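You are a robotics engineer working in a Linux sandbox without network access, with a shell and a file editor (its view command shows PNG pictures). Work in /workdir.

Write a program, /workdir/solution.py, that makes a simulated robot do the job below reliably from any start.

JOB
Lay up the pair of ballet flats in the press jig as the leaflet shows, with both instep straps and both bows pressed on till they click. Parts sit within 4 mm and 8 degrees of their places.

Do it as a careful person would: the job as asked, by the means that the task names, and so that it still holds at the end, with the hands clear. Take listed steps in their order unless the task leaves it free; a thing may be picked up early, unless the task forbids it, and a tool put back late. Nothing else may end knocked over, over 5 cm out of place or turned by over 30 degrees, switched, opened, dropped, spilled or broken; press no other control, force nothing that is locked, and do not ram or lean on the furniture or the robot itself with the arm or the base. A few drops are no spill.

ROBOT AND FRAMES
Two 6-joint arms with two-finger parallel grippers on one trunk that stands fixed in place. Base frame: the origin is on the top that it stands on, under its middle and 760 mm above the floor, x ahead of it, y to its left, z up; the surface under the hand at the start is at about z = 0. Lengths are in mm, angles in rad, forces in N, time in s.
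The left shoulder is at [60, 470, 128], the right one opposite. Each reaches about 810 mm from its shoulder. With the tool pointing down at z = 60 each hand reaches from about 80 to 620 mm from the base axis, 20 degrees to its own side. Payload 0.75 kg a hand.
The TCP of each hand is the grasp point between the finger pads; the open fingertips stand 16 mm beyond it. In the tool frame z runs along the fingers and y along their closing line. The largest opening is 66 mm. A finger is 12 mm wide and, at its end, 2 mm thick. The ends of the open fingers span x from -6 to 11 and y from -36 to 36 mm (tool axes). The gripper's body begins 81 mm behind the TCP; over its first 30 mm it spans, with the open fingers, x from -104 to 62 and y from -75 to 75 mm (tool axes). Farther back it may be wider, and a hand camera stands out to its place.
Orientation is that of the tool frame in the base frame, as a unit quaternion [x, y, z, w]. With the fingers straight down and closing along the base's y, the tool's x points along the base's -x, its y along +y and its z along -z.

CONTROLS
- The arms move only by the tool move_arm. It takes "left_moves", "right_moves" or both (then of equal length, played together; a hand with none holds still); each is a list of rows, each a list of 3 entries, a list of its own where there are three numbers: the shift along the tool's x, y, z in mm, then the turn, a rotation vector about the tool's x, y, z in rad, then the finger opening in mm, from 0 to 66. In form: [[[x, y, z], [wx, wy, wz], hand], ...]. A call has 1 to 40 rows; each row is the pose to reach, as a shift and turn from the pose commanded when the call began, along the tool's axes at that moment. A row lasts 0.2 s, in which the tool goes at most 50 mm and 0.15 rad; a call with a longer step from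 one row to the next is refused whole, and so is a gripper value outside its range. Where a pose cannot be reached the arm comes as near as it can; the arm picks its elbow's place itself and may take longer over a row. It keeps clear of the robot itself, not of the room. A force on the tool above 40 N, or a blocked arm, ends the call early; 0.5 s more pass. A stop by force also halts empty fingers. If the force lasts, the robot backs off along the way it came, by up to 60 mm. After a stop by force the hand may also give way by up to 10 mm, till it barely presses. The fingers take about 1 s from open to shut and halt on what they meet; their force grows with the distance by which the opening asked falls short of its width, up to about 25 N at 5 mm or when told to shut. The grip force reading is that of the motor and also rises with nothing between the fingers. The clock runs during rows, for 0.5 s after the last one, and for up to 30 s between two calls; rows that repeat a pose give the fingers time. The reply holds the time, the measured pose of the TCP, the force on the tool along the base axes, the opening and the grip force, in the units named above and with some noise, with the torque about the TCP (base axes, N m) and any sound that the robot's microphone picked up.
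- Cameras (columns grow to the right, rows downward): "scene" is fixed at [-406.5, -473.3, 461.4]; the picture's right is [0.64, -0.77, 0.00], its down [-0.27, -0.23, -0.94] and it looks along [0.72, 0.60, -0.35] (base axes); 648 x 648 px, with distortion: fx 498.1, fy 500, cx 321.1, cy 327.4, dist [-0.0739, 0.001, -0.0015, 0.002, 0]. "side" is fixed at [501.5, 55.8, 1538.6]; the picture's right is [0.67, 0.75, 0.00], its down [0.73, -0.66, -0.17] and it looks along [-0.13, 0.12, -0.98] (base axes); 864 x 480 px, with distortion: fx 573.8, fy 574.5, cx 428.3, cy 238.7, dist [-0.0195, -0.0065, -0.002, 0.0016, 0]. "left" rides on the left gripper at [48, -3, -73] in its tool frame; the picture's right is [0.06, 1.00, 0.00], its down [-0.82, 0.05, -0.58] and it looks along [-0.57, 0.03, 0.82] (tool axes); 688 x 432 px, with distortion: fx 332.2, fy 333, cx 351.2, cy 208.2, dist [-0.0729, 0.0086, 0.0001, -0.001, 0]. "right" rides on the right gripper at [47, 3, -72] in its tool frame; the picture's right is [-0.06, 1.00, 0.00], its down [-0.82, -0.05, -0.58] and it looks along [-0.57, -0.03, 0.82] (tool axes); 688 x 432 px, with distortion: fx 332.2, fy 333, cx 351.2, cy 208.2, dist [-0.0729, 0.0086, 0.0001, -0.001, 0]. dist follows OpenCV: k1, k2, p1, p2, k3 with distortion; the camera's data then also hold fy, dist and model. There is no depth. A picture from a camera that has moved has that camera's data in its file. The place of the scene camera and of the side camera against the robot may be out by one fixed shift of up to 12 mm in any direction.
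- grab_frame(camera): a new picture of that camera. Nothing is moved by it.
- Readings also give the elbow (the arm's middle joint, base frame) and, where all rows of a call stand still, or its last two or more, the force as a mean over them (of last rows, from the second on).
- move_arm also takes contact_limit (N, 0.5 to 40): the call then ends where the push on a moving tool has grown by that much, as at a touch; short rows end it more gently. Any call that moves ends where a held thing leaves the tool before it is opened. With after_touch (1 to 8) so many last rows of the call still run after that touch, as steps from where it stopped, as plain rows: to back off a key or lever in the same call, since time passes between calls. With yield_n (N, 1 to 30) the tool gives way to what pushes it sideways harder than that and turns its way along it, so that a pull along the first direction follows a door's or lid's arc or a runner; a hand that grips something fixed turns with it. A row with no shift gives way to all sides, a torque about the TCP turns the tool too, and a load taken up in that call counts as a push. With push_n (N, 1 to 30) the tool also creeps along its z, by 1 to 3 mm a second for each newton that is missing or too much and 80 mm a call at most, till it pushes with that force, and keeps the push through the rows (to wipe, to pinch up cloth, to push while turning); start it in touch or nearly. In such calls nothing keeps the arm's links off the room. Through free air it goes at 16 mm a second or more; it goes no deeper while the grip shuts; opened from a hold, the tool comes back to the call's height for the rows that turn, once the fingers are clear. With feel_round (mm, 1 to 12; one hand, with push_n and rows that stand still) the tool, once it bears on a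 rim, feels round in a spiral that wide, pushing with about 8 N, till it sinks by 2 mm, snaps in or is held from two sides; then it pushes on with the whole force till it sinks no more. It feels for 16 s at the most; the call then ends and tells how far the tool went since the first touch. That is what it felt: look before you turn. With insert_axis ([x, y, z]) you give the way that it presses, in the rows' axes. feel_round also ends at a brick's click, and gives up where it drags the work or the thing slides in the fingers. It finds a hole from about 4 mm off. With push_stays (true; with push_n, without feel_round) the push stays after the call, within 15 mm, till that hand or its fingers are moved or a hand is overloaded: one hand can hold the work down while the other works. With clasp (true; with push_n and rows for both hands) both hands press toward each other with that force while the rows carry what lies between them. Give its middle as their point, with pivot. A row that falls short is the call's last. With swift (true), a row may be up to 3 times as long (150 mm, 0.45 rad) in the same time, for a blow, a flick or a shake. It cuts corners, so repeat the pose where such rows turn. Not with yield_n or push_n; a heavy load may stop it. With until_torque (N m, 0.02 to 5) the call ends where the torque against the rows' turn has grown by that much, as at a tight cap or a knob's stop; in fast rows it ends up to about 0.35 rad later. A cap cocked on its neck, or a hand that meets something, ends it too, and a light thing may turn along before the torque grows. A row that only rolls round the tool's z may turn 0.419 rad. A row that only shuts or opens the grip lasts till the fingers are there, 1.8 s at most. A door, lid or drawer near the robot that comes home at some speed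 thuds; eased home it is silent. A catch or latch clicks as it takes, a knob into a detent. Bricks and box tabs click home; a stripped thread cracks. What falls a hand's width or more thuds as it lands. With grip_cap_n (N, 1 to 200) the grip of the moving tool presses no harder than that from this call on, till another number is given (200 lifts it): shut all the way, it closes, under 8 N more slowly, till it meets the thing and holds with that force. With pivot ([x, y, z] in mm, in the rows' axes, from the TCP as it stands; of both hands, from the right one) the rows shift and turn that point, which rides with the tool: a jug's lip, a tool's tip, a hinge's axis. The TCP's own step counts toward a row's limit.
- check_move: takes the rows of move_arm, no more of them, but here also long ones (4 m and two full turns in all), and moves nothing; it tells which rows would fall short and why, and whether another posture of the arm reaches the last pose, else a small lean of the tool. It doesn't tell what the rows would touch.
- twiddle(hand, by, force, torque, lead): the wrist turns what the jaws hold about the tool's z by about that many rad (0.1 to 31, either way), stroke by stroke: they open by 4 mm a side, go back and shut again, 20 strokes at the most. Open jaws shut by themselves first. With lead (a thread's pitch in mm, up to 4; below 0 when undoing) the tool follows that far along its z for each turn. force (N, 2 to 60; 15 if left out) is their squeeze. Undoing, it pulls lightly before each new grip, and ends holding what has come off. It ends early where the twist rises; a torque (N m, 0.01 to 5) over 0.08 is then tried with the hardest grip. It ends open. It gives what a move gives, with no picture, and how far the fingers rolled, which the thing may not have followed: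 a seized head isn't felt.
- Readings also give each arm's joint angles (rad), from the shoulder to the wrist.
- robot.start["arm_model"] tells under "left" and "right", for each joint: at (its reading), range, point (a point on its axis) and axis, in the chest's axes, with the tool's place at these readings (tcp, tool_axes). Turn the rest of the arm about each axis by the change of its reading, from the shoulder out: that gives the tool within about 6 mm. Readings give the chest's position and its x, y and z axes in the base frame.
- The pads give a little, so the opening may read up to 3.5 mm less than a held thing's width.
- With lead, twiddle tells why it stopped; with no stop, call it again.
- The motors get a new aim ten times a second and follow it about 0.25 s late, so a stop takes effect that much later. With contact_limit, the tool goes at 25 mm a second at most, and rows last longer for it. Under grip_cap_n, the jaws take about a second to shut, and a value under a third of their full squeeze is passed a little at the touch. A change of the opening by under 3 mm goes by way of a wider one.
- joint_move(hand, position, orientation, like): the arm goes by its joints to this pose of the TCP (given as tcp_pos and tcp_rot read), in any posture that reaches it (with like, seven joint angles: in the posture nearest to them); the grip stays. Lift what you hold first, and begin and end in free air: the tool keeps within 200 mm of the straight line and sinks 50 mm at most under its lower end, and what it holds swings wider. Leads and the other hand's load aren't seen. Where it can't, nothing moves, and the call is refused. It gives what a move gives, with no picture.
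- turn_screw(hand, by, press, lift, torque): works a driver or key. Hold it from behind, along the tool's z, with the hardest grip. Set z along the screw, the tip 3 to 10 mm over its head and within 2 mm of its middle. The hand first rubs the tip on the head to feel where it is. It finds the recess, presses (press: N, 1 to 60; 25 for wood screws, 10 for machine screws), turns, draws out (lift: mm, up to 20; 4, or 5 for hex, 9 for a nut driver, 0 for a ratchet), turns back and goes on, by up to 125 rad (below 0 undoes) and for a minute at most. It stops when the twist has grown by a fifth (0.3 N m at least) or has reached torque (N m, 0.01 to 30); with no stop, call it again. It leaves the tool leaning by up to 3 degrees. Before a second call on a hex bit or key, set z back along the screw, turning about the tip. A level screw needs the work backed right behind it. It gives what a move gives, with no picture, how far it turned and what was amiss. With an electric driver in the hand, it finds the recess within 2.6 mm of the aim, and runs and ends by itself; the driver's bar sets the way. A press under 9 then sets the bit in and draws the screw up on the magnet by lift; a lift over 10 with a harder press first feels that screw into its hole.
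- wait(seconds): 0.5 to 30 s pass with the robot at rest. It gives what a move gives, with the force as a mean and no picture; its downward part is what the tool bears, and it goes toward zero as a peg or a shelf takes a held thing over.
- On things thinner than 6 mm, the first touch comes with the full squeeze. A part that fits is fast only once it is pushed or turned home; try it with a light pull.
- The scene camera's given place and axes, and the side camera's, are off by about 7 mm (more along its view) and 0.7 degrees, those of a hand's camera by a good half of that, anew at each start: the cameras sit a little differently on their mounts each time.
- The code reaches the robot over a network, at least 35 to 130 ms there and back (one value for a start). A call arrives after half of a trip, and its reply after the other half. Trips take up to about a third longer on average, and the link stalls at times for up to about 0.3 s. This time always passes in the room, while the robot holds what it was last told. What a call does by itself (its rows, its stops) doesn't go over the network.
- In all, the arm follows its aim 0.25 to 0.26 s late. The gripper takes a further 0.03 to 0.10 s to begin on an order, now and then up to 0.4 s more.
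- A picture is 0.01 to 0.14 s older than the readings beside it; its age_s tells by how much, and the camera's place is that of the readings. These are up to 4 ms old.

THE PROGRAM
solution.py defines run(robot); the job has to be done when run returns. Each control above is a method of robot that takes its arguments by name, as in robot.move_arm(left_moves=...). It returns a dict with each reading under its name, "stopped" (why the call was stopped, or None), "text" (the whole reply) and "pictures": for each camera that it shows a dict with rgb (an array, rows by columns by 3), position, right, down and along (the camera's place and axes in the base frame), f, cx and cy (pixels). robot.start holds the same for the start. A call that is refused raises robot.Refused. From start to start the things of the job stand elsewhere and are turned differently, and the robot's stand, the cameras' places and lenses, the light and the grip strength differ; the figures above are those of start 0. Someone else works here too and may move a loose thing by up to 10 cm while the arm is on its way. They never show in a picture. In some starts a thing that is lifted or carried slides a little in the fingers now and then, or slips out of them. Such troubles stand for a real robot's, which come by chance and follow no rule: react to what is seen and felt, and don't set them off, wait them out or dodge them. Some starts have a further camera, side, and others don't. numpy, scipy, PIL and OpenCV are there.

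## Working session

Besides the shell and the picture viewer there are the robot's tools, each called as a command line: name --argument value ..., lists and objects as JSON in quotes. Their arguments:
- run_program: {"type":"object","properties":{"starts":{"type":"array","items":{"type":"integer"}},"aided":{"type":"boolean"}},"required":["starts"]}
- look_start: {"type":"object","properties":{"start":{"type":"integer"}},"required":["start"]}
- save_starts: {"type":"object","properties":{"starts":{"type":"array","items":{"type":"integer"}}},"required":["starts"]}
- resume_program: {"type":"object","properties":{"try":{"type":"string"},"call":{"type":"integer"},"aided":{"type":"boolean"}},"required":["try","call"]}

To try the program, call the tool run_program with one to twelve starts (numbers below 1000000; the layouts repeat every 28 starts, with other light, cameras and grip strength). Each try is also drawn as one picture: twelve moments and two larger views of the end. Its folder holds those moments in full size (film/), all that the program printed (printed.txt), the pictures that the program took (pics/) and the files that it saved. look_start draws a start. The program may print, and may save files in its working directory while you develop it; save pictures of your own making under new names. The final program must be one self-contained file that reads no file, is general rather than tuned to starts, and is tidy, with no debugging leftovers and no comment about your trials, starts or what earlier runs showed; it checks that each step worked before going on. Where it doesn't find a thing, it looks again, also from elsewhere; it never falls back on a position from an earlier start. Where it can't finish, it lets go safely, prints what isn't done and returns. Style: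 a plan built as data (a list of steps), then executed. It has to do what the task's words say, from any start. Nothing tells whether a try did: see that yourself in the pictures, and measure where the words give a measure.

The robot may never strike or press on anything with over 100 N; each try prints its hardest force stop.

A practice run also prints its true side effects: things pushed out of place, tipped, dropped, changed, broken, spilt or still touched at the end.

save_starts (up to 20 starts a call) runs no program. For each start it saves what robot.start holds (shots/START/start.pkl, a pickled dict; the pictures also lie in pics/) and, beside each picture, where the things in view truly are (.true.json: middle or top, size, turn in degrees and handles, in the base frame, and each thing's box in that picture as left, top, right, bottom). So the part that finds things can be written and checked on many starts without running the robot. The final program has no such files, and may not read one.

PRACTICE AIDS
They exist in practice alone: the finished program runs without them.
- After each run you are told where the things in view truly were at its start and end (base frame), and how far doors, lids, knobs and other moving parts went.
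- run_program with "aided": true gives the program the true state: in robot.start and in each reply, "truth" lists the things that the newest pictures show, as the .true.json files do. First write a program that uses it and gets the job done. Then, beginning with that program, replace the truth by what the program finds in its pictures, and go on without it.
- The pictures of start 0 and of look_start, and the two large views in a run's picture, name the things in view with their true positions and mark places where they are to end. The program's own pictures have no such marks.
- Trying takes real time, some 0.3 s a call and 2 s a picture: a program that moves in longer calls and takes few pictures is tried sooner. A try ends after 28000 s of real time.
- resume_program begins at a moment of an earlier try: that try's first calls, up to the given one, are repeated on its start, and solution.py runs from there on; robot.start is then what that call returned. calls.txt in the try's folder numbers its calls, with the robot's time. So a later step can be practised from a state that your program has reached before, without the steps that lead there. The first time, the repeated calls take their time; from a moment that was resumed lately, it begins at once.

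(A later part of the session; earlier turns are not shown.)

```bash
cd /workdir; cat src/h_finding.py src/i_room.py
```

```text
# ---------------------------------------------------------------- finding things in a picture

# For each kind: the material that betrays it, the height at which it is kept, the share of its edges that shows in a
# true fit, the turns (degrees) that its colour alone cannot tell apart, and the kinds that show the same colour.
Looks = collections.namedtuple("Looks", "material height quality turns alike")
LOOKS = {
    "insole": Looks("insole", PEDESTAL_TOP, 0.78, (0, 180), ()),
    "upper": Looks("pink", 0, 0.58, (0, 180), ()),
    "sole": Looks("sole", 0, 0.70, (0, 180), ("tray",)),
    "jig": Looks("rubber", 0, 0.62, (0, 180), ()),
    "leaflet": Looks("pink", 0, 0.65, (0,), ("upper",)),
    "tray": Looks("wood", 0, 0.65, (0,), ("sole",)),
    "heel": Looks("heel", 0, 0.78, (0, 60, 120, 180, 240, 300), ("upper",)),
    "cushion": Looks("cushion", PEDESTAL_TOP, 0.78, (0, 90), ()),
    "gel": Looks("gel", PEDESTAL_TOP, 0.70, (0, 45, 90, 135), ()),
    "shank": Looks("steel", PEDESTAL_TOP, 0.78, (0,), ("jig",)),
    "strap": Looks("pink", 0, 0.72, (0,), ("upper",)),
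    "bow": Looks("gold", 0, 0.60, (0, 30, 60, 90, 120, 150), ("upper", "strap")),
}
LARGE_KINDS = ("insole", "upper", "sole", "jig", "leaflet", "tray")


def on_work_area(points):
    x, y = points[..., 0], np.abs(points[..., 1])
    from_shoulder = np.hypot(x - shoulder("left")[0], y - shoulder("left")[1])
    return (x > -90) & (from_shoulder < 670) & (from_shoulder > 95) & (np.hypot(x, y) > 55)


@functools.lru_cache(None)
def probes_of(kind, topple=0):
    """Points that show the kind's material, and points round them that do not, each with the side it is seen from."""
    if kind == "leaflet":
        inside = on_leaflet([(u + du, v + dv) for u, v in LEAFLET_SHOES for du, dv in ((0, 0), (2, 3), (-2, -3))])
        outside = on_leaflet([(u, v) for u in (-160, -50, -10, 30, 60, 141, 170) for v in (25, 50, 75, 100)])
        return [(points, np.tile([-1.0, 0, 0.6], (len(points), 1))) for points in (inside, outside)]
    meshes = [mesh for mesh in meshes_of(kind, 1, topple) if mesh.material == LOOKS[kind].material]
    corners = np.vstack([mesh.points[mesh.faces] for mesh in meshes])
    normals = np.cross(corners[:, 1] - corners[:, 0], corners[:, 2] - corners[:, 0])
    area = np.linalg.norm(normals, axis=1) * (unit(normals)[:, 2] > -0.3)
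    dice = np.random.default_rng(0)
    face = np.searchsorted(np.cumsum(area), (np.arange(60) + 0.5) / 60 * area.sum())
    inside = (dice.dirichlet(np.ones(3), 60)[..., None] * corners[face]).sum(1), unit(normals[face])
    plan = np.zeros((300, 300), np.uint8)
    for triangle in corners:
        cv2.fillConvexPoly(plan, np.int32(triangle[:, :2].round() + 150), 1)
    margin = int(np.clip(np.sqrt(plan.sum()) / 10, 3, 7))
    plan = cv2.dilate(plan, cv2.getStructuringElement(cv2.MORPH_ELLIPSE, (2 * margin + 1,) * 2))
    border = np.vstack(cv2.findContours(plan, cv2.RETR_EXTERNAL, cv2.CHAIN_APPROX_NONE)[0])[:, 0] - 150.0
    border = border[np.linspace(0, len(border), 36, endpoint=False).astype(int)]
    points = corners.reshape(-1, 3)
    distance = np.linalg.norm(border[:, None] - points[:, :2], axis=2)
    nearby = distance < distance.min(1, keepdims=True) + 5
    outward = ring(unit(grown(border, -1) - border), 0)
    outside = np.vstack([ring(border, np.where(nearby, points[:, 2], np.inf).min(1)),
                         ring(border, np.where(nearby, points[:, 2], 0).max(1))])
    return inside, (outside, np.vstack([outward, -outward]) + [0, 0, 0.2])


def colour_scores(picture, layer, camera, probes, places, height):
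    """For places (x, y, turn): how much more a thing's material shows on it than round it."""
    c, s, zero = np.cos(places[:, 2]), np.sin(places[:, 2]), np.zeros(len(places))
    turns = np.stack([c, -s, zero, s, c, zero, zero, zero, zero + 1], 1).reshape(-1, 3, 3)
    offsets = ring(places[:, :2], height) - camera[:3, 3]
    to_camera = np.float32(turns.transpose(0, 2, 1) @ camera[:3, :3])
    eyes = np.float32(-(offsets[:, None] @ turns))
    means, shares = [], []
    for points, normals in probes:
        rays = np.float32(points) - eyes
        facing = (rays * np.float32(normals)).sum(2) < 0
        value, shown = np.moveaxis(picture.sample(layer, rays @ to_camera), 2, 0) * facing
        means.append(value.sum(1) / (shown.sum(1) + 1))
        shares.append(shown.sum(1) / (facing.sum(1) + 1e-6))
    return (means[0] - means[1]) * np.minimum(np.minimum(*shares) / 0.75, 1) ** 0.7


def colour_layer(sight, kind, astray):
    """For each pixel how much it looks like this kind and like nothing known, and whether it tells anything."""
    looks, picture = LOOKS[kind], sight.picture
    known = np.zeros(picture.clear.shape, bool)
    for thing in sorted(sight.things, key=lambda thing: thing.pose[2, 3]):
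        if thing.kind in (kind, "leaflet") + looks.alike:
            known[sight.cover(thing, looks.material if astray else None)] = True
        elif astray and thing.kind in HANDED:
            known[sight.cover(thing)] = False
    return np.float32(np.dstack([picture.layer(looks.material) * ~known, picture.clear & ~(known & astray)]))


def colour_places(sight, kind, within, astray=False, topple=0):
    """Poses at which the colours of the picture would fit a thing of this kind, each with its score."""
    picture, camera, dice = sight.picture, sight.camera, sight.dice
    layer, probes, found = colour_layer(sight, kind, astray), probes_of(kind, topple), []
    count, labels, boxes, _ = cv2.connectedComponentsWithStats(np.uint8(layer[..., 0] > 0.5))
    anchors = probes[0][0]
    breadth = np.ptp(anchors[:, :2], axis=0)
    for label in 1 + np.argsort(-boxes[1:, cv2.CC_STAT_AREA])[:12]:
        if boxes[label, cv2.CC_STAT_AREA] < 8:
            break
        pixels = np.argwhere(labels == label)[:, ::-1]
        some = pixels[dice.integers(len(pixels), size=600)]
        height = np.percentile(sight.heights(some[:60]), 75) + 2 if astray else LOOKS[kind].height
        rays = picture.rays(some) @ camera[:3, :3].T
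        anchor, turn = anchors[dice.integers(len(anchors), size=600)], dice.uniform(-np.pi, np.pi, 600)
        depth = (height + anchor[:, 2] - camera[2, 3]) / np.minimum(rays[:, 2], -1e-3)
        if kind != "leaflet" and len(pixels) * (np.median(depth) / picture.focal) ** 2 < 0.06 * breadth.prod():
            continue
        spot = (camera[:3, 3] + rays * depth[:, None]) @ [1, 1j, 0] - anchor @ [1, 1j, 0] * np.exp(1j * turn)
        places = np.c_[spot.real, spot.imag, turn]
        places = places[within(places)]
        if len(places) < 20:
            continue
        jitter = np.array([0.12 * breadth.min() + 1] * 2 + [0.15])
        for _ in range(4):
            scores = colour_scores(picture, layer, camera, probes, places, height)
            best = np.argsort(-scores)[:16]
            top, score = places[best], scores[best[0]]
            if score < 0.15:
                break
            places, jitter = np.vstack([top, np.repeat(top, 14, 0) + dice.normal(size=(224, 3)) * jitter]), 0.55 * jitter
        if score > (0.25 if astray else 0.35):
            found.append((score, flat(top[0, 0], top[0, 1], height, top[0, 2])))
    return found


def take_in_all(sights, thing, doubt):
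    """Adds a thing and fits it in each of the sights; returns the mean quality of these fits."""
    sights[0].world.add(sights[0].hand, sights[0].q, thing, doubt)
    qualities, weights = [], []
    for sight in sights:
        fit = sight.fit(thing)
        if fit.quality > 0.4 and fit.surprise < 30:
            sight.take_in(thing, fit)
        elif not qualities:
            return 0.0
        qualities.append(fit.quality * (fit.surprise < 30))
        weights.append(fit.count)
    return np.average(qualities, weights=weights) if sum(weights) > (60 if thing.kind in LARGE_KINDS else 14) else 0.0


def tried_out(sights, thing, doubt):
    """A thing as it would be fitted in these sights, with the quality of that, while the world stays as it is."""
    with sights[0].world.supposing():
        thing.quality = take_in_all(sights, thing, doubt)
    return thing


def best_sights(sights, first, thing):
    others = (sight for sight in sights if sight is not first and sight.share_shown(thing) > 0.45)
    return [first] + sorted(others, key=lambda sight: -sight.size_shown(thing))[:2]


def best_variant(sights, kind, T, doubt, topple=0):
    """Of the ways in which a thing of this kind could lie at T, the one that fits best."""
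    variants = [Thing(kind, side, T @ flat(0, 0, 0, np.radians(turn)), topple)
                for side in ((1, -1) if kind in HANDED else (1,)) for turn in LOOKS[kind].turns]
    return max((tried_out(sights, thing, doubt) for thing in variants), key=lambda thing: thing.quality)


def level_doubt(kind):
    return spread(8, 0.4, 0.004, 0.08) if kind in LARGE_KINDS else spread(4, 0.4, 0.004, 0.22)


def discover(sights, kind, within=on_work_area):
    """Adds the things of this kind that the sights show and the world does not know yet; returns them."""
    places = sorted((entry + (sight,) for sight in sights for entry in colour_places(sight, kind, within)),
                    key=lambda entry: -entry[0])
    tried, new, apart = [], [], 45 if kind in LARGE_KINDS else 22
    for _, T, sight in places[:14]:
        known = [thing.pose for thing in sight.things if thing.kind == kind and not thing.holder]
        if any(gap(T, other) < apart for other in known) or sum(gap(T, other) < 15 for other in tried) > 1:
            continue
        tried.append(T)
        chosen = best_sights(sights, sight, Thing(kind, 1, T))
        thing = best_variant(chosen, kind, T, level_doubt(kind))
        if thing.quality > LOOKS[kind].quality:
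            thing.pose = flat(*thing.pose[:2, 3], T[2, 3], heading(thing.pose))
            thing.quality = take_in_all(chosen, thing, level_doubt(kind))
            new.append(thing)
            if kind in ("jig", "leaflet"):
                break
    return new


def strays(sights, kind, within):
    """Ways in which a part may lie that has fallen or been moved, toppled or on other things; the likeliest first."""
    found, doubt = [], np.maximum(level_doubt(kind), spread(0, 7, 0.1 if kind in LARGE_KINDS else 0.2, 0))
    for sight in sights:
        for topple in (0,) + TOPPLES.get(kind, ()):
            for _, T in sorted(colour_places(sight, kind, within, True, topple), key=lambda entry: -entry[0])[:3]:
                found.append(best_variant(best_sights(sights, sight, Thing(kind, 1, T)), kind, T, doubt, topple))
    return sorted(found, key=lambda thing: -thing.quality)


def adopt(sights, stray):
    """Adds a stray part to the world; as lying level on what is under it, if that fits about as well."""
    world, sights = sights[0].world, sorted(sights, key=lambda sight: -sight.size_shown(stray))
    height = np.percentile(ground(world.things, carry(stray.pose, stray.points)), 97)
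    level = Thing(stray.kind, stray.side, flat(*stray.pose[:2, 3], height, heading(stray.pose)), stray.topple)
    doubt = np.maximum(level_doubt(stray.kind), spread(0, 1.5, 0.06, 0))
    if tried_out(sights, level, level_doubt(stray.kind)).quality > stray.quality - 0.04:
        stray.pose, doubt = flat(*level.pose[:2, 3], height, heading(level.pose)), level_doubt(stray.kind)
    take_in_all(sights, stray, doubt)


def find_tray(sights, insole):
    """The tray lies under the insole, with the small parts on the shoe's outer side."""
    x, y = INSOLE_ON_TRAY
    tray = Thing("tray", 1, insole.pose @ flat(-x, -y * insole.side, -PEDESTAL_TOP, np.pi * (insole.side < 0)))
    chosen = sorted(sights, key=lambda sight: -sight.size_shown(tray))[:3]
    if take_in_all(chosen, tray, spread(3, 0.4, 0.004, 0.02)) < LOOKS["tray"].quality:
        sights[0].world.forget(tray)


def over(things, margin=0.0):
    """A test of whether points lie, in plan, within the bounds of any of these things."""
    def test(points):
        hits = np.zeros(len(points), bool)
        for thing in things:
            local = carry(inv(thing.pose), ring(points[:, :2], 0))[:, :2]
            hits |= ((local > thing.points[:, :2].min(0) - margin) & (local < thing.points[:, :2].max(0) + margin)).all(1)
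        return hits
    return test


def survey_alone(sights):
    """Works out one arm's errors from the large parts, then finds these anew with the errors known."""
    world, hand = sights[0].world, sights[0].hand

    def near(points):
        return on_work_area(points) & (np.linalg.norm(points[:, :2] - shoulder(hand)[:2], axis=1) < 760)

    for sight in sights:
        sight.follow_all()
        for kind in ("insole", "upper", "sole"):
            for thing in discover([sight], kind, near):
                thing.finder = hand
    world.start_anew(hand)
    for kind in ("insole", "upper", "sole", "jig"):
        for thing in discover(sights, kind, near):
            thing.finder = hand


def join_surveys(world):
    """Makes one thing of each that both arms have found, which ties the arms' frames together."""
    left, right = ([thing for thing in world.things if thing.finder == hand] for hand in HANDS)
    pairs = [(a, b) for a in left for b in right if (a.kind, a.side) == (b.kind, b.side) and gap(a.pose, b.pose) < 100]
    for pair in sorted(pairs, key=lambda pair: LOOKS[pair[0].kind].quality - min(thing.quality for thing in pair)):
        worse, better = sorted(pair, key=lambda thing: thing.quality)
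        if worse in world.things and better in world.things:
            world.tie(worse, better, np.eye(4), spread(1, 1, 0.01, 0.01))
            world.forget(worse)
    for thing in sorted(world.things, key=lambda thing: thing.quality):
        thing.finder = None
        if any(other is not thing and other.kind == thing.kind and gap(other.pose, thing.pose) < 35 for other in world.things):
            world.forget(thing)


def take_stock(sights):
    world = sights[0].world
    for hand in HANDS:
        survey_alone([sight for sight in sights if sight.hand == hand])
    join_surveys(world)
    for kind in ("insole", "upper", "sole"):
        discover(sights, kind)
    for insole in [thing for thing in world.things if thing.kind == "insole"]:
        find_tray(sights, insole)
    discover(sights, "leaflet")
    for sight in sights:
        sight.follow_all()
    trays = [thing for thing in world.things if thing.kind == "tray"]
    for kind in ("heel", "strap", "bow", "cushion", "gel", "shank"):
        discover(sights, kind, over(trays) if LOOKS[kind].height else on_work_area)


# ---------------------------------------------------------------- room to move

# Balls (x, y, z, radius) that enclose the gripper's body, and the finger on its +y side when shut.
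BODY_BALLS = np.array([(0, 50, -102, 32), (0, -50, -102, 32), (0, 0, -105, 38), (44, 0, -88, 24), (-80, 0, -118, 34),
                       (-42, 0, -122, 34), (0, 0, -150, 42), (0, 0, -200, 45)], float)
FINGER_BALLS = np.array([(3, 0.5, 13, 3), (2, 1.5, 4, 6), (0, 4, -10, 10), (0, 8, -28, 15), (0, 12, -56, 24)], float)
TRUNK = (((0, 0, 0), (0, 0, 70), 56), ((0, 0, 70), (-60, 0, 700), 36))
EASEL_DEPTH, EASEL_HEIGHT = 175.0, 266.0


def box_distance(points, low, high):
    beyond = np.maximum(low - points, points - high)
    return np.linalg.norm(np.maximum(beyond, 0), axis=1) + np.minimum(beyond.max(1), 0)


def rod_distance(points, start, end, radius):
    start, along = np.asarray(start, float), np.subtract(end, start)
    share = np.clip((points - start) @ along / (along @ along), 0, 1)
    return np.linalg.norm(points - start - share[:, None] * along, axis=1) - radius


def thing_distance(thing, points):
    local = carry(inv(thing.pose), points)
    if thing.kind == "leaflet":
        before = local @ [-np.cos(LEAFLET_LEAN), 0, np.sin(LEAFLET_LEAN)]
        return np.maximum(before, box_distance(local, np.array([0, -212, 0]), np.array([EASEL_DEPTH, 212, EASEL_HEIGHT])))
    return box_distance(local, thing.points.min(0), thing.points.max(0))


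def ground(things, points):
    """The height of what lies under each of these points."""
    view = inv(pose([*points[:, :2].mean(0), 2000], TOOL_DOWN))
    pieces = [piece for thing in things if thing.kind != "leaflet" for piece in pieces_of(thing.meshes, view @ thing.pose)]
    rays = carry(view, points)
    return np.maximum(2000 - cast_rays(pieces, rays / rays[:, 2:])[0], 0)


def placed(T, balls):
    return np.c_[carry(T, balls[:, :3]), balls[:, 3]]


def finger_balls(opening):
    one = FINGER_BALLS + [0, opening / 2, 0, 0]
    return np.vstack([one, one * [1, -1, 1, 1]])


def load_balls(thing, T):
    """A thing's bounds as a grid of balls without size, for its pose T."""
    low, high = thing.points.min(0), thing.points.max(0)
    grid = np.meshgrid(*[np.linspace(a, b, 2 + int((b - a) / 45)) for a, b in zip(low, high)], 0)
    return placed(T, np.stack(grid, -1).reshape(-1, 4))


def link_balls(hand, q):
    _, (_, _, elbow, wrist, _, _), _ = linkage(hand, q)
    return ring(np.linspace(elbow, wrist, 4, endpoint=False), 42)


def room_among(things, balls):
    """The least distance between balls and things, or the bench."""
    distances = [balls[:, 2]] + [thing_distance(thing, balls[:, :3]) for thing in things]
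    return (np.min(distances, axis=0) - balls[:, 3]).min()


def cell_distance(world, hand, points):
    """How far points are from what stands tall: the trunk, the easel, the arm's own base and the box behind that."""
    top, y = shoulder(hand), shoulder(hand)[1]
    rods = TRUNK + ((top * [1, 1, 0], top, 86), ((-75, y, 25), (0, y, 25), 58))
    easels = [thing for thing in world.things if thing.kind == "leaflet"]
    return np.min([rod_distance(points, *rod) for rod in rods] + [thing_distance(easel, points) for easel in easels], axis=0)


def room_for_arm(world, hand, q, extra):
    """The room that the cell leaves an arm at these joint readings, with further balls given in its tool's frame."""
    balls = np.vstack([placed(world.tool(hand, q), np.vstack([BODY_BALLS, extra])), link_balls(hand, q + world.errors[hand][:6])])
    return (cell_distance(world, hand, balls[:, :3]) - balls[:, 3]).min()


def clash(things, balls):
    """By how much balls, if they come from above, sink into things."""
    near = [thing for thing in things if (thing_distance(thing, balls[:, :3]) < balls[:, 3]).any()]
    rims = (balls[:, None, :3] + balls[:, None, 3:] * ring(circle(0.85, steps=6), -0.3)).reshape(-1, 3)
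    return max((ground(near, rims) - rims[:, 2]).max(), 0) if near else 0.0
```

```bash
cd /workdir; cat src/j_arm.py src/k_grips.py
```

```text
# ---------------------------------------------------------------- moving an arm

FINGERTIP = np.array([3.0, 0.0, 15.7])
WIDE_OPEN = 66.0
JOINTS = np.arange(6)
# By how much each joint comes to rest beyond its order when it has turned forwards (first row) or backwards, and by
# how much more the shoulder does so for each mm that the arm reaches out.
JOINT_LAG = np.array([[-1, -4, 1, -3, -6, -2.7], [1.3, -1, 15.6, 3.7, 4, 2.8]]) / 1e3
SHOULDER_LAG = np.outer([20.5, 72], JOINTS == 1) / 1e6
RUN_UP = np.array([0.012, 0.016, 0.018, 0.022, 0.016, 0.024])


class Mishap(Exception):
    """A step did not go as it should, and may be tried again."""


def down(x, y, z, yaw=0.0, tilt=0.0):
    """A pose with the fingers downwards; the camera looks towards the yaw, and the tilt swings the tips that way."""
    return pose((x, y, z), rot_z(yaw) @ rot_y(-tilt) @ TOOL_DOWN)


def raised(T, by):
    return pose(T[:3, 3] + [0, 0, by], T[:3, :3])


class Arm:
    """One arm. Its joints stick and lag, so exact poses are always approached the same way, from above."""

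    def __init__(self, robot, world, hand):
        self.robot, self.world, self.hand = robot, world, hand
        self.load, self.hold, self.held_width = None, None, 0.0
        self.parked, self.clicked, self.refused = False, False, []
        self.backwards, self.trims = np.zeros(6, int), np.zeros((2, 6))
        self.read(robot.start)
        self.given_mount = inv(self.reading) @ given_pose(robot.start["pictures"][hand])

    def listen(self, reply):
        heard = " ".join(line for line in reply["text"].lower().splitlines() if line.startswith("heard"))
        for word in re.findall(r"snap|click|pop", heard):
            self.clicked = word != "pop"
        return reply

    def read(self, reply):
        self.listen(reply)
        rotation = Rotation.from_quat(reply[self.hand + "_tcp_rot"]).as_matrix()
        self.reading = pose(reply[self.hand + "_tcp_pos"], rotation)
        self.q = inverse(self.hand, self.reading)
        self.width = reply[self.hand + "_gripper_width"]
        self.push = reply[self.hand + "_wrist_force"][2]

    def picture(self):
        return self.listen(self.robot.grab_frame(camera=self.hand))["pictures"][self.hand]

    def wait(self, seconds):
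        self.read(self.robot.wait(seconds=seconds))

    @property
    def tool(self):
        return self.world.tool(self.hand, self.q)

    @property
    def holds_load(self):
        return self.width > self.held_width - 4

    def joints(self, T):
        q = self.world.joints(self.hand, T)
        if joint_room(q) < -0.02:
            raise Mishap(f"a pose is out of the {self.hand} arm's reach")
        return q

    def set_opening(self, opening):
        row = [[0, 0, 0], [0, 0, 0], float(np.clip(opening, 0, WIDE_OPEN))]
        self.read(self.robot.move_arm(**{self.hand + "_moves": [row]}))

    def order(self, q):
        T = forward(self.hand, q)
        try:
            reply = self.robot.joint_move(hand=self.hand, position=T[:3, 3].tolist(), like=np.insert(q, 2, 0).tolist(),
                                          orientation=Rotation.from_matrix(T[:3, :3]).as_quat().tolist())
        except self.robot.Refused as refusal:
            self.refused.append(q)
            raise Mishap(f"a move was refused ({refusal})") from None
        self.read(reply)
        self.parked = False
        if reply["stopped"]:
            raise Mishap(f"a move was stopped ({reply['stopped']})")

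    def lags(self, q):
        reach = np.linalg.norm(forward(self.hand, q)[:2, 3] - shoulder(self.hand)[:2])
        return JOINT_LAG + SHOULDER_LAG * reach + self.trims

    def send(self, goal):
        """Orders the joints so that they come to rest at these readings."""
        self.backwards = np.where(np.abs(goal - self.q) > 0.004, goal < self.q, self.backwards)
        self.order(goal - self.lags(goal)[self.backwards, JOINTS])

    def allows(self, q, margin=0.0):
        """Whether a posture is within the joints' ranges and unlike any that has been refused."""
        return joint_room(q) > margin and all(np.abs(q - other).max() > 0.08 for other in self.refused)

    def within_reach(self, T, radius=None):
        """The joint readings for a pose in free air, drawn towards the middle of the arm's range as far as need be."""
        out = T[:2, 3] - shoulder(self.hand)[:2]
        distance = np.linalg.norm(out)
        for r in np.linspace(min(distance, radius or distance), 300, 40):
            q = self.world.joints(self.hand, pose([*(T[:2, 3] + out * (r / distance - 1)), T[2, 3]], T[:3, :3]))
            if q is not None:
                q[5] = np.clip(q[5], JOINT_LOW[5] + 0.01, JOINT_HIGH[5] - 0.01)
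                if self.allows(q) and room_for_arm(self.world, self.hand, q, finger_balls(self.width)) > 0:
                    return q
        return None

    def rooms(self, postures):
        """How far the arm and its load are from everything else in each of these postures."""
        balls = finger_balls(self.width)
        if self.load:
            balls = np.vstack([balls, load_balls(self.load, self.load.pose)])
        things = [thing for thing in self.world.things if not thing.holder]
        return np.array([min(room_for_arm(self.world, self.hand, q, balls) + 10,
                             room_among(things, placed(self.world.tool(self.hand, q), np.vstack([balls, BODY_BALLS]))))
                         for q in postures])

    def way_is_clear(self, start, end, margin):
        """Whether a move by the joints keeps this far from everything, or at least gains room towards its middle."""
        room = self.rooms(np.linspace(start, end, 2 + int(np.abs(end - start).max() / 0.06)))
        ramp = np.arange(len(room)) * margin / 5 - 3
        return (room >= np.minimum(margin, np.minimum(room[0] + ramp, room[-1] + ramp[::-1]))).all()

    def ways_to(self, goal):
        """Rows of postures that lead to a goal, ever higher up and nearer to the arm's base."""
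        yield [goal]
        ends = [self.world.tool(self.hand, q) for q in (self.q, goal)]
        above = [self.within_reach(raised(T, max(100 - T[2, 3], 0))) for T in ends]
        for height, radius in ((100, None), (130, None), (170, None), (150, 380), (230, 380), (300, 300), (340, 240)):
            first, last = (self.within_reach(raised(T, max(height - T[2, 3], 0)), radius) for T in ends)
            for way in ([last], [first], [first, last], [above[0], first, last, above[1]]):
                if all(q is not None for q in way):
                    yield way + [goal]

    def travel(self, goal):
        """Goes to these joint readings by the lowest way that is clear."""
        for margin in (22.0, 8.0):
            for way in self.ways_to(goal):
                if all(self.way_is_clear(a, b, margin) for a, b in zip([self.q] + way, way)):
                    for q in way:
                        self.send(q)
                    return
        raise Mishap(f"the {self.hand} arm finds no clear way")

    def go_near(self, T):
        """Goes to a pose in free air, or as near to it as reach and room allow."""
        for lift in range(0, 150, 10):
            goal = self.within_reach(raised(T, lift))
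            if goal is not None and self.rooms([goal])[0] > 9:
                return self.travel(goal)
        raise Mishap(f"a pose is out of the {self.hand} arm's reach")

    def approach(self, T, from_afar=False):
        """Comes down to a pose with a short run-up in every joint, and learns by how much the joints lag there."""
        q = self.joints(T)
        back = np.linalg.solve(jacobian(self.hand, q), np.r_[T[2, :3], 0, 0, 0]) * 20
        back = np.where(back > 0.003, 1, -1) * np.clip(np.abs(back), RUN_UP, 0.15)
        if from_afar:
            self.trims *= 0.5
        (self.travel if from_afar else self.send)(q + back)
        self.send(q)
        self.wait(0.8)
        self.trims[self.backwards, JOINTS] += 0.7 * (self.q - q)
        self.trims = np.clip(self.trims, -0.02, 0.02)

    def lower(self, T):
        self.send(self.joints(T))

    def rise(self, by):
        """Goes straight up; first the joints take up their slack, so that all of them set off together."""
        goal = self.within_reach(raised(self.tool, by))
        if goal is None:
            raise Mishap(f"the {self.hand} arm cannot rise")
        forwards, backwards = self.lags(self.q)
        share = 0.5 - np.clip((goal - self.q) / 0.02, -0.42, 0.42)
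        self.order(self.q - forwards - share * (backwards - forwards))
        self.send(goal)

    def park(self):
        if not self.parked:
            self.go_near(down(260, 470 * SIDE[self.hand], 300))
            self.parked = True


# ---------------------------------------------------------------- where parts go and how they are held

# For each kind: what it lies on, its place there for the left shoe, and the height below which no fingertip can go.
Seat = collections.namedtuple("Seat", "base x y z stop")
SEATS = {
    "heel": Seat("jig", HEEL_X, NEST[1], 10.0, 15.5),
    "sole": Seat("jig", *NEST, 18.0, 18.0),
    "shank": Seat("sole", SHANK_X, -0.2, 3.2, 7.0),
    "cushion": Seat("sole", CUSHION_X, -0.4, 3.2, 7.0),
    "insole": Seat("sole", 0, 0, 7.0, 13.2),
    "gel": Seat("insole", GEL_X, 0, 0, 2.7),
    "upper": Seat("sole", 0, 0, 9.7, 14.0),
    "strap": Seat("upper", *LEDGES, LEDGE_TOP, 10.0),
    "bow": Seat("upper", *STUD, STUD_TOP, 22.0),
}
COVERS = {"sole": ("heel",), "insole": ("shank", "cushion"), "upper": ("insole", "sole")}
SNAPPING = ("strap", "bow")

# Where the fingertips go on a left part, how high they may be at most, the turn of their closing line from the part's
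# y, and the width that they meet. The first grip of each kind is for laying it in; the others only serve to fetch it.
Grip = collections.namedtuple("Grip", "x y z top turn width")
GRIPS = {
    "heel": [Grip(7, 0, 1.8, 5.5, 0, 45.6), Grip(0, 0, 1.0, 5.5, np.pi / 2, 49.6)],
    "sole": [Grip(-25, 1.8, 2.6, 5.5, 0.03, 50.4), Grip(-62, 0, 2.6, 5.5, 0, 51.0)],
    "shank": [Grip(0, 0, -1.5, 1, 0, 11.4), Grip(0, 0, -2, 1, np.pi / 2, 54)],
    "cushion": [Grip(0, 0, -1.6, 2.5, 0, 33.6), Grip(0, 0, -2, 2.5, np.pi / 2, 41.9)],
    "insole": [Grip(-25, 1.8, -2.2, 1.5, 0.03, 43.1), Grip(-62, 0, -2.2, 1.5, 0, 44.3)],
    "gel": [Grip(0, 0, 0.3, 4, 0, 23.1), Grip(0, 0, 0, 4, np.pi / 2, 28.9)],
    "upper": [Grip(-34, 1.3, 10.0, 22, 0.02, 42.2), Grip(-62, 0, 10.0, 28, 0, 44.3)],
    "strap": [Grip(0, 0, 4.0, 12, 0, 54.8), Grip(0, 0, 22, 27, np.pi / 2, 11.8)],
    "bow": [Grip(0, 0, 1.5, 6, 0, 36.3), Grip(0, 0, 1.0, 6, np.pi / 2, 10.6)],
}
# A toppled part is turned up about the line between the fingers, which then passes through it at this height.
AXLE_HEIGHT = {"heel": 3.7, "strap": 6.0, "bow": 4.4}
TILTS = np.radians([0, 8, -8, 16, -16, 26, -26])
TURNING_TILTS = np.radians([-42, -36, -28, -16, 0, 20, 50])
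Hold = collections.namedtuple("Hold", "cost arm grip tool")


def place_of(kind, side):
    """Where a part belongs, in the frame of what it lies on."""
    seat = SEATS[kind]
    return flat(seat.x, seat.y * side, seat.z)


def grips_of(thing):
    if not thing.topple:
        return GRIPS[thing.kind]
    grip, T = GRIPS[thing.kind][0], resting(points_of(thing.kind), thing.topple * np.pi / 2)
    x, _, z = carry(T, (grip.x, 0, AXLE_HEIGHT[thing.kind]))
    return [grip._replace(x=x, z=z - 4.2, top=z)]


def tool_on_part(thing, grip, flip, tilt):
    """The tool's pose in the part's frame."""
    return down(grip.x, grip.y * thing.side, grip.z + 5 * abs(np.sin(tilt)), grip.turn * thing.side + flip, tilt) @ pose(-FINGERTIP)


def neighbours(world, thing, T):
    return [other for other in world.things if other is not thing and not other.holder and gap(other.pose, T) < 330]


def free_grip(world, thing, grip):
    """The grip, moved up as far as what lies under the fingertips makes needful."""
    tips = [(x, y * (grip.width / 2 + out), 0) for x in (-4, 0, 4) for y in (1, -1) for out in (1.5, 4, 7.5)]
    tips = carry(thing.pose @ tool_on_part(thing, grip, 0, 0) @ pose(FINGERTIP), tips)
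    return grip._replace(z=grip.z + max((ground(neighbours(world, thing, thing.pose), tips) + 0.2 - tips[:, 2]).max(), 0))


def holds_of(arms, thing, grips):
    """The ways in which the arms could take hold of a thing where it lies, the cheapest first."""
    holds = []
    for wanted in grips:
        grip = free_grip(arms[0].world, thing, wanted)
        for arm, flip, tilt in itertools.product(arms, (0, np.pi), TURNING_TILTS if thing.topple else TILTS):
            tool = tool_on_part(thing, grip, flip, tilt)
            cost = 3 * (abs(tilt) + np.pi - lean(thing.pose @ tool)) + 5 * max(grip.z - grip.top, 0)
            cost += min(grip.z - wanted.z, 3) ** 2 / 4 + 4 * (abs(grip.x) > 40)
            holds.append(Hold(cost + pose_cost(arm, thing, thing.pose @ tool, grip.width + 12), arm, grip, tool))
    return sorted((hold for hold in holds if hold.cost < np.inf), key=lambda hold: hold.cost)


def pose_cost(arm, thing, T, opening, among_things=True):
    """How awkward a pose of the tool is: near the end of the arm's range, or close to other things."""
    world, hand = arm.world, arm.hand
    q, above = world.joints(hand, T), world.joints(hand, raised(T, 40))
    if not (arm.allows(q, 0.03) and arm.allows(above, 0.03)) or room_among([], placed(T, BODY_BALLS)) < 2:
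        return np.inf
    fingers = finger_balls(min(opening, WIDE_OPEN))
    room = min(room_for_arm(world, hand, posture, fingers) for posture in (q, above))
    if room < 4:
        return np.inf
    cost = (max(30 - room, 0) / 12) ** 2 + max(1.1 - q[2], 0) ** 2 * 6 + max(q[2] - 2.5, 0) * 2
    if among_things:
        cost += 1.5 * clash(neighbours(world, thing, T), placed(T, np.vstack([fingers[fingers[:, 2] < 10], BODY_BALLS])))
    return cost


def ways_to_lie(thing, hold):
    """How a held thing can be set down on a target, each with a cost; a toppled one as far turned up as can be."""
    if not thing.topple:
        return [(0, flat(0, 0, 0, turn)) for turn in ((0, np.pi) if thing.kind in SAME_TURNED_ROUND else (0,))]
    for short, way in itertools.product(range(0, 90 * thing.topple - 75, 4), (1, -1)[:thing.topple]):
        lie = resting(thing.points, way * np.radians(short - 90 * thing.topple))
        if room_among([], placed(lie @ hold.tool, BODY_BALLS)) > 2.5:
            return [(short / 3, lie)]
    return [(30 * thing.topple - 8, np.eye(4))]


def best_transfer(holds, thing, target, among_things=False):
    """The cheapest of these holds for bringing a thing to a target, and how the thing then lies on that."""
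    options = []
    for hold in holds:
        for extra, lie in ways_to_lie(thing, hold):
            T = lie @ hold.tool
            cost = hold.cost + extra + pose_cost(hold.arm, thing, target @ T, hold.grip.width + 12, among_things)
            if cost < np.inf:
                options.append((hold._replace(cost=cost + 0.8 * (T[0, 0] > 0)), lie))
    return min(options, key=lambda option: option[0].cost, default=None)


def misfit(thing, T, target):
    """For a thing at T: how far its corners lie from their places in plan, and how high above them."""
    corners = load_balls(thing, T) - load_balls(thing, target)
    return np.linalg.norm(corners[:, :2], axis=1).max(), corners[:, 2].max()


def free_spots(arms, thing):
    """Poses on the bench that these arms reach and where a thing has room, each with a cost; the cheapest first."""
    world, (x, y, yaw) = arms[0].world, np.mgrid[70:451:20, -600:601:20, -2:2.1:2 / 3].reshape(3, -1)
    half = max(thing.size[0] / 2 - 35, 0)
    line = (x + 1j * y + np.exp(1j * yaw) * np.linspace(-half, half, 5)[:, None]).ravel()
    points = np.c_[line.real, line.imag, np.full(len(line), 5.0)]
    distances = [thing_distance(other, points) for other in world.things if other is not thing]
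    room = np.min(distances + [cell_distance(world, arm.hand, points) for arm in arms], axis=0).reshape(5, -1).min(0)
    reach = np.array([np.hypot(x - shoulder(arm.hand)[0], y - shoulder(arm.hand)[1]) for arm in arms])
    cost = np.maximum(90 - room, 0) / 10 + reach.max(0) / 100 + 0.1 * np.abs(yaw)
    fitting = np.flatnonzero((room > 44) & (reach.min(0) > 220) & (reach.max(0) < 570))
    return [(cost[k], flat(x[k], y[k], 0, yaw[k])) for k in fitting[np.argsort(cost[fitting])]]


def best_relay(holds, thing, layers):
    """One of these holds, and a pose on a free spot to which it brings a thing so that one of the layers reaches it."""
    options = []
    for arm in {hold.arm.hand: hold.arm for hold in holds}.values():
        own = sorted((hold for hold in holds if hold.arm is arm), key=lambda hold: hold.cost + ways_to_lie(thing, hold)[0][0])[:6]
        spots = free_spots([arm] if arm in layers or thing.topple else [arm, layers[0]], thing)
        for cost, spot in spots[:20] + spots[20::len(spots) // 20 + 1]:
            choice = best_transfer(own, thing, spot, True)
            if choice:
                options.append((cost + choice[0].cost, choice[0], spot @ choice[1]))
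    if not options:
        raise Mishap(f"the {thing.kind} cannot be fetched from where it lies")
    return min(options, key=lambda option: option[0])[1:]
```

```bash
cd /workdir; cat src/l_worker.py src/z_plan.py
```

```text
# ---------------------------------------------------------------- the work

HOVER = 15.0
SLID = spread(2.5, 1.5, 0.04, 0.04)
SEATED = spread(0.8, 0.4, 0.01, 0.015)
SHIFTED = spread(7, 1, 0.02, 0.15)
SWUNG = np.array([6, 2, 5, 0.04, 0.15, 0.06])
PRESS_TRIES = [(0, 0), (0, 0), (1.2, 0), (-1.2, 0), (0, 1.1), (0, -1.1), (2.3, 0), (-2.3, 0), (1.3, 1.3), (-1.3, -1.3),
               (1.3, -1.3), (-1.3, 1.3)]
BENCH = Thing("bench", 1, pose())


class Aim(collections.namedtuple("Aim", "base place stop")):
    """A place in the frame of another thing, and the height there below which no fingertip can go."""

    @property
    def target(self):
        return self.base.pose @ self.place

    def tool(self, load):
        T = self.target @ inv(load.pose)
        tips = carry(inv(self.base.pose) @ T, FINGERTIP + [[-5, 0, 0], [5, 0, 0]])
        return raised(T, max(self.stop + 0.4 - tips[:, 2].min(), 0))

    def turned_to(self, thing):
        """The same aim turned half round, if the thing is the same either way and lies nearer to that."""
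        turned = thing.kind in SAME_TURNED_ROUND and (inv(self.target) @ thing.pose)[0, 0] < 0
        return self._replace(place=self.place @ flat(0, 0, 0, np.pi * turned))

    def miss(self, arm):
        return misfit(arm.load, arm.tool @ arm.load.pose, self.target)[0]


class Worker:
    def __init__(self, robot):
        self.robot, self.world, self.dice = robot, World(), np.random.default_rng(1)
        self.arms = {hand: Arm(robot, self.world, hand) for hand in HANDS}
        self.casts, self.laid, self.lost = {}, {}, {}

    def known(self, kind):
        return [thing for thing in self.world.things if thing.kind == kind and thing not in self.laid.values()]

    def use(self, arm):
        """Gets the other arm out of the way."""
        for other in self.arms.values():
            if other is not arm:
                other.park()
        return arm

    # ------------------------------------------------------------ looking

    def sight_of(self, arm, picture, opening):
        q = inverse(arm.hand, picture.given_pose @ inv(arm.given_mount))
        return Sight(self.world, arm.hand, q, picture, opening, self.dice)

    def look(self, arm, but=()):
        """Takes a picture, and with the known things in it makes sure of where the hand is."""
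        sight = self.sight_of(arm, Picture(arm.picture(), self.casts[arm.hand]), arm.width)
        arm.q = sight.q
        sight.follow_all(but)
        return sight

    def look_round(self, arm):
        """Takes pictures all round an arm's base and of the middle of the bench, and finds the camera's mount."""
        side, shots = SIDE[arm.hand], []
        views = [down(*shoulder(arm.hand)[:2] + 190 * np.array([np.cos(b), np.sin(b)]), 325, b, -0.21)
                 for b in np.radians([-35, -70, -105, 0, 35, 70, 105]) * side]
        views[3:3] = [down(230, 130 * side, 200, -0.44 * side), down(310, 190 * side, 170, -1.4 * side)]
        for T in views:
            arm.go_near(T)
            shots.append((arm.picture(), arm.width))
        arm.set_opening(30)
        shots.append((arm.picture(), arm.width))
        arm.set_opening(WIDE_OPEN)
        self.casts[arm.hand] = cast = np.median([unit(Picture.bench_colour(data["rgb"])) for data, _ in shots], 0)
        pictures = [(Picture(data, cast), opening) for data, opening in shots]
        fingers = [(pictures[k][0], Marks.of_fingers(pictures[k][1])) for k in (5, -1)]
        self.world.mounts[arm.hand], _ = fit_mount(fingers, arm.given_mount)
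        return [self.sight_of(arm, *entry) for entry in pictures[:-1]]

    def survey(self):
        for arm in self.arms.values():
            arm.rise(max(290 - arm.tool[2, 3], 10))
            arm.park()
        take_stock([sight for arm in self.arms.values() for sight in self.look_round(self.use(arm))])
        for kind in ("jig", "leaflet"):
            self.find(kind, 1)

    def view_of(self, arm, point, height):
        out = point[:2] - shoulder(arm.hand)[:2]
        distance = np.linalg.norm(out)
        r = np.clip(distance - 0.3 * height + 25, 170, 640 - 0.65 * height)
        tilt = np.clip(np.arctan2(distance - r + 48, height + 73) - 0.32, -0.3, 0.3)
        return down(*shoulder(arm.hand)[:2] + out * r / distance, height, np.arctan2(out[1], out[0]), tilt)

    def nearest_arm(self, point):
        return self.arms["left" if point[1] > 0 else "right"]

    def search_views(self, side, around):
        """Ever more views of the bench: first round a place where a thing was, then of all that the arms can reach."""
        if around is not None:
            arm = self.nearest_arm(around)
            yield arm, self.view_of(arm, around, 240)
            for angle in np.arange(4) * np.pi / 2:
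                yield arm, self.view_of(arm, around + 85 * np.array([np.cos(angle), np.sin(angle), 0]), 170)
        for hand in HANDS[::side]:
            for radius, bearings in ((500, range(-100, 61, 20)), (270, range(105, -106, -35))):
                for b in np.radians(bearings) * SIDE[hand]:
                    point = shoulder(hand) + radius * np.array([np.cos(b), np.sin(b), 0])
                    yield self.arms[hand], self.view_of(self.arms[hand], point, 180)

    def look_closely(self, arm, thing, yaw, but=()):
        """Looks at a thing from above, towards this yaw, and drawn back so that all of it shows."""
        size = thing.size.max()
        middle = carry(thing.pose, (0, 0, thing.size[2] / 3))
        self.use(arm).go_near(down(*middle + [0, 0, 61 + 0.3 * size], yaw) @ pose((10 + 0.25 * size, 0, 0)))
        return self.look(arm, but)

    def looks_round(self, arm, thing, but=()):
        """Close sights of a thing from ever more sides."""
        out = thing.pose[:2, 3] - shoulder(arm.hand)[:2]
        bearing = np.arctan2(out[1], out[0])
        first = np.sign(wrap(heading(arm.tool) + np.pi - bearing)) or 1
        for turn in (0.7, -0.7, 1.7, -1.7, 0):
            with contextlib.suppress(Mishap):
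                yield self.look_closely(arm, thing, bearing + first * turn, but)

    def confirm(self, guess):
        """Looks closely at what may be a stray part, and adds it to the world if it is one."""
        def near(points):
            return np.linalg.norm(points[:, :2] - guess.pose[:2, 3], axis=1) < 15 + 0.2 * guess.size.max()

        sights = list(itertools.islice(self.looks_round(self.nearest_arm(guess.pose[:3, 3]), guess), 3))
        found = strays(sights, guess.kind, near) if sights else []
        if not found or found[0].quality < 0.8 * LOOKS[guess.kind].quality:
            return False
        adopt(sights, found[0])
        found[0].handled = True
        return True

    def loose(self, kind, side):
        return [thing for thing in self.known(kind) if thing.side == side or kind not in HANDED]

    def is_missing(self, kind, side):
        if kind in SEATS and kind not in HANDED:
            return sum(thing.kind == kind for thing in self.world.things) < 2
        return not self.loose(kind, side)

    def search(self, kind, side):
        dismissed = []
        for arm, T in self.search_views(side, self.lost.get(kind)):
            with contextlib.suppress(Mishap):
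                self.use(arm).go_near(T)
                sight = self.look(arm)
                if kind not in SEATS:
                    discover([sight], kind)
                for guess in strays([sight], kind, on_work_area)[:2] if kind in SEATS else ():
                    if guess.quality > 0.65 * LOOKS[kind].quality and all(gap(guess.pose, T) > 15 for T in dismissed):
                        if self.confirm(guess):
                            break
                        dismissed.append(guess.pose)
            if not self.is_missing(kind, side):
                return

    def find(self, kind, side):
        """A thing of this kind that is not laid yet: the one already at work on, else the one farthest to this side."""
        if self.is_missing(kind, side):
            self.search(kind, side)
        if not self.loose(kind, side):
            for thing in self.known(kind):
                self.world.forget(thing)
            raise Mishap(f"no {kind} is to be seen")
        return max(self.loose(kind, side), key=lambda thing: (thing.handled, thing.pose[1, 3] * side))

    def lose(self, thing, around):
        """Drops a thing from the map, to be searched for round this place."""
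        self.lost[thing.kind] = around
        self.world.forget(thing)

    def sits(self, arm, thing, aim, slack):
        """Whether a part is seen to sit in its place; what seems amiss is looked at from further sides."""
        aim, sights, seen = aim.turned_to(thing), [], 0
        for sight in self.looks_round(arm, thing, [thing]):
            sights.append(sight)
            seen += sight.follow(thing, SLID)
            across, high = misfit(thing, thing.pose, aim.target)
            if len(sights) >= 2:
                print("   sits", thing.kind, seen, "free %.1f %.1f" % (across, high), *["%.2f" % s.fits[thing].quality for s in sights],
                      "seated", *["%.2f/%.0f" % entry for entry in self.as_if_seated(sights, thing, aim)])
            if seen >= 2 and across < 2.2 + slack and high < 1.8 + slack:
                return True
        if not seen:
            self.lose(thing, thing.pose[:3, 3])
        return False

    def as_if_seated(self, sights, thing, aim):
        results = []
        with self.world.supposing():
            self.world.seat(thing, aim.base, aim.place, SEATED)
            for sight in sights:
                fit = sight.fit(thing)
                results.append((fit.quality, getattr(fit, "surprise", 99)))
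                if fit.quality > 0.3:
                    sight.take_in(thing, fit)
        return results

    # ------------------------------------------------------------ picking up and putting down

    def pick(self, thing, hold):
        arm, grip, size = self.use(hold.arm), hold.grip, thing.size[0]
        over = max(thing.size[2] - grip.z, 0) + HOVER - 3
        arm.go_near(raised(thing.pose @ hold.tool, 45 + 0.3 * size) @ pose((10 + 0.25 * size, 0, 0)))
        seen = self.look(arm, [thing]).follow(thing, SLID, SHIFTED)
        if seen:
            arm.approach(raised(thing.pose @ hold.tool, over), from_afar=True)
            seen = self.look(arm, [thing]).follow(thing, SLID)
        if not seen:
            self.lose(thing, thing.pose[:3, 3])
            raise Mishap(f"the {thing.kind} is not where it was")
        arm.set_opening(grip.width + 12)
        for turn in range(5):
            if misfit(thing, arm.tool @ inv(hold.tool), thing.pose)[0] < 1.2 + 0.15 * turn:
                break
            arm.approach(raised(thing.pose @ hold.tool, over))
        thing.handled, thing.relayed = True, False
        self.come_down(arm, raised(thing.pose @ hold.tool, 0.8 if grip.top - grip.z > 2.45 else -2.2))
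        arm.set_opening(0)
        if not -4.5 < arm.width - grip.width < 2.5:
            width = arm.width
            self.world.loosen(thing, SLID)
            arm.set_opening(max(grip.width + 12, width + 6))
            raise Mishap(f"the fingers closed to {width:.0f} mm on the {thing.kind}")
        self.world.take(arm.hand, arm.q, thing)
        arm.load, arm.hold, arm.held_width = thing, hold, arm.width
        self.centre_between_fingers(thing, hold)
        arm.rise(40)
        if thing.kind in LARGE_KINDS:
            self.look_with_load(arm)

    @staticmethod
    def come_down(arm, T):
        """Lowers the fingers till their height is right, or till they touch."""
        extra, free = 0.0, arm.push
        for _ in range(4):
            arm.lower(raised(T, extra))
            miss = arm.tool[2, 3] - T[2, 3]
            if miss < 0.7 or arm.push > free + 5:
                break
            extra -= miss

    def centre_between_fingers(self, thing, hold):
        across = int(hold.grip.turn > 1)
        squeezed, held = spread(0.4, 0.3, 0.015, 0.05), spread(50, 50, 1, 0.015)
        squeezed[1 - across], held[1 - across], held[3 + across] = 2.0, 0.4, 0.02
        self.world.loosen(thing, squeezed)
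        self.world.pin(thing, inv(hold.tool), held)

    def look_with_load(self, arm):
        if not arm.holds_load:
            raise Mishap(f"the {arm.load.kind} slipped out of the fingers")
        if not self.look(arm).follow(arm.load, SLID, SWUNG):
            raise Mishap(f"the {arm.load.kind} does not show in the fingers")

    def bring_near(self, arm, aim):
        arm.go_near(raised(aim.tool(arm.load), 70) @ pose((25, 0, 0)))
        self.look_with_load(arm)

    def line_up(self, arm, aim, from_afar):
        """Brings the load exactly above its aim."""
        arm.approach(raised(aim.tool(arm.load), HOVER), from_afar)
        self.look_with_load(arm)
        for turn in range(7):
            if aim.miss(arm) < 0.45 + 0.07 * turn:
                break
            arm.approach(raised(aim.tool(arm.load), HOVER))

    def put(self, arm, aim):
        """Brings the load down onto its aim, and sees that it has got there."""
        self.bring_near(arm, aim)
        for attempt in range(5):
            self.line_up(arm, aim, attempt == 0)
            arm.lower(aim.tool(arm.load))
            self.look_with_load(arm)
            if aim.miss(arm) < 1.2 + 0.3 * attempt:
                return
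            arm.rise(HOVER + 10)
        raise Mishap(f"the {arm.load.kind} does not come to its place")

    def press_on(self, arm, aim):
        """Presses the load onto its aim till it clicks; where it does not, tries again a little to the side."""
        self.bring_near(arm, aim)
        for attempt, (x, y) in enumerate(PRESS_TRIES):
            beside = aim._replace(place=aim.place @ flat(x, y))
            self.line_up(arm, beside, attempt == 0)
            T, arm.clicked = beside.tool(arm.load), False
            for depth in range(0, 13, 2):
                arm.lower(raised(T, -depth))
                if arm.clicked:
                    return
                if arm.push > 15:
                    break
            arm.rise(HOVER + 10)
        raise Mishap(f"the {arm.load.kind} does not click")

    def release(self, arm, target):
        """Lets go of the load, which should come to rest at the target's height, and backs off upwards."""
        thing, arm.load = arm.load, None
        self.world.leave(arm.hand, arm.q, thing)
        thing.pose = raised(thing.pose, target[2, 3] - thing.pose[2, 3])
        self.world.loosen(thing, spread(0.8, 0.6, 0.02, 0.02))
        arm.set_opening(arm.width + 11)
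        self.back_off(arm)

    @staticmethod
    def back_off(arm):
        arm.rise(35)
        if arm.width < WIDE_OPEN - 3:
            arm.set_opening(WIDE_OPEN)

    def relay(self, thing, target):
        """Sets a thing down, as upright as can be, on a free spot from which an arm can bring it to its target."""
        arms, tool = list(self.arms.values()), tool_on_part(thing, GRIPS[thing.kind][0], 0, 0)
        layers = sorted(arms, key=lambda arm: pose_cost(arm, thing, target @ tool, 0, False))
        layers = layers[:1] + [arm for arm in layers[1:] if pose_cost(arm, thing, target @ tool, 0, False) < 5]
        hold, spot = best_relay(holds_of(arms, thing, grips_of(thing)), thing, layers)
        self.pick(thing, hold)
        self.put(hold.arm, Aim(BENCH, spot, 0))
        self.release(hold.arm, spot)
        thing.relayed = True
        if thing.topple:
            self.lose(thing, spot[:3, 3])

    def aim_of(self, kind, side):
        seat = SEATS[kind]
        return Aim(self.laid.get((seat.base, side)) or self.find(seat.base, side), place_of(kind, side), seat.stop)

    def advance(self, kind, side, slack):
        """Makes one move with a part: into its place if it can go there at once, else to where it can."""
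        aim, thing = self.aim_of(kind, side), self.find(kind, side)
        arm = self.nearest_arm(aim.target[:3, 3])
        if kind in SNAPPING or misfit(thing, thing.pose, aim.turned_to(thing).target)[0] > 4 or not self.sits(arm, thing, aim, slack):
            thing = self.find(kind, side)
            holds = [] if thing.topple else holds_of(list(self.arms.values()), thing, GRIPS[kind][:1])
            choice = best_transfer(holds, thing, aim.target)
            if choice is None or choice[0].cost > (20 if thing.relayed else 10):
                return self.relay(thing, aim.target)
            self.lay(thing, choice[0], aim._replace(place=aim.place @ choice[1]), slack)
        self.laid[kind, side] = thing
        for covered in COVERS.get(kind, ()):
            self.laid[covered, side].covered = True

    def lay(self, thing, hold, aim, slack):
        arm, snaps = hold.arm, thing.kind in SNAPPING
        self.pick(thing, hold)
        (self.press_on if snaps else self.put)(arm, aim)
        self.release(arm, aim.target)
        if not self.sits(arm, thing, aim, slack + snaps) or (snaps and not arm.clicked):
            raise Mishap(f"the {thing.kind} does not sit in its place")

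    def set_aside(self, arm):
        """Sets the load down on a free spot; since it may have swung in the fingers, it goes there high up."""
        thing, high = arm.load, 50 + 0.5 * arm.load.size.max()
        spots = sorted(free_spots([arm], thing)[:400], key=lambda entry: entry[0] + gap(entry[1], arm.tool) / 100)[:30]
        spot = min(spots, key=lambda entry: entry[0] + pose_cost(arm, thing, entry[1] @ arm.hold.tool, arm.width))[1]
        thing.pose = inv(arm.hold.tool)
        T = Aim(BENCH, spot, 0).tool(thing)
        arm.rise(40)
        arm.go_near(raised(arm.tool, high - 30))
        arm.go_near(raised(T, high + 20))
        for height in (high / 2, HOVER):
            arm.lower(raised(T, height))
        self.come_down(arm, T)
        self.release(arm, spot)
        self.lose(thing, spot[:3, 3])

    def recover(self):
        """After a mishap: sets aside what is still held, notes what has fallen, and gets the hands clear."""
        for arm in self.arms.values():
            for last in (False, False, True):
                with contextlib.suppress(Mishap):
                    if arm.load:
                        arm.wait(1.0)
                        if arm.holds_load and not last:
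                            self.set_aside(arm)
                            break
                        self.lose(arm.load, arm.tool[:3, 3])
                        arm.load = None
                    if not arm.parked:
                        self.back_off(arm)
                    break


# ---------------------------------------------------------------- the plan

PLAN = [(kind, side) for kind in ("heel", "sole", "shank", "cushion", "insole", "gel", "upper", "strap", "bow")
        for side in (1, -1)]
MOST_MOVES = 10


def do_step(worker, kind, side):
    for move in range(MOST_MOVES):
        try:
            worker.advance(kind, side, slack=0.25 * move)
        except Mishap as mishap:
            print(f"{kind}: {mishap}")
            worker.recover()
        if (kind, side) in worker.laid:
            return True
    return False


def run(robot):
    worker = Worker(robot)
    worker.survey()
    for kind, side in PLAN:
        if not do_step(worker, kind, side):
            print("not done:", kind, side)
            break
    for arm in worker.arms.values():
        arm.park()
```

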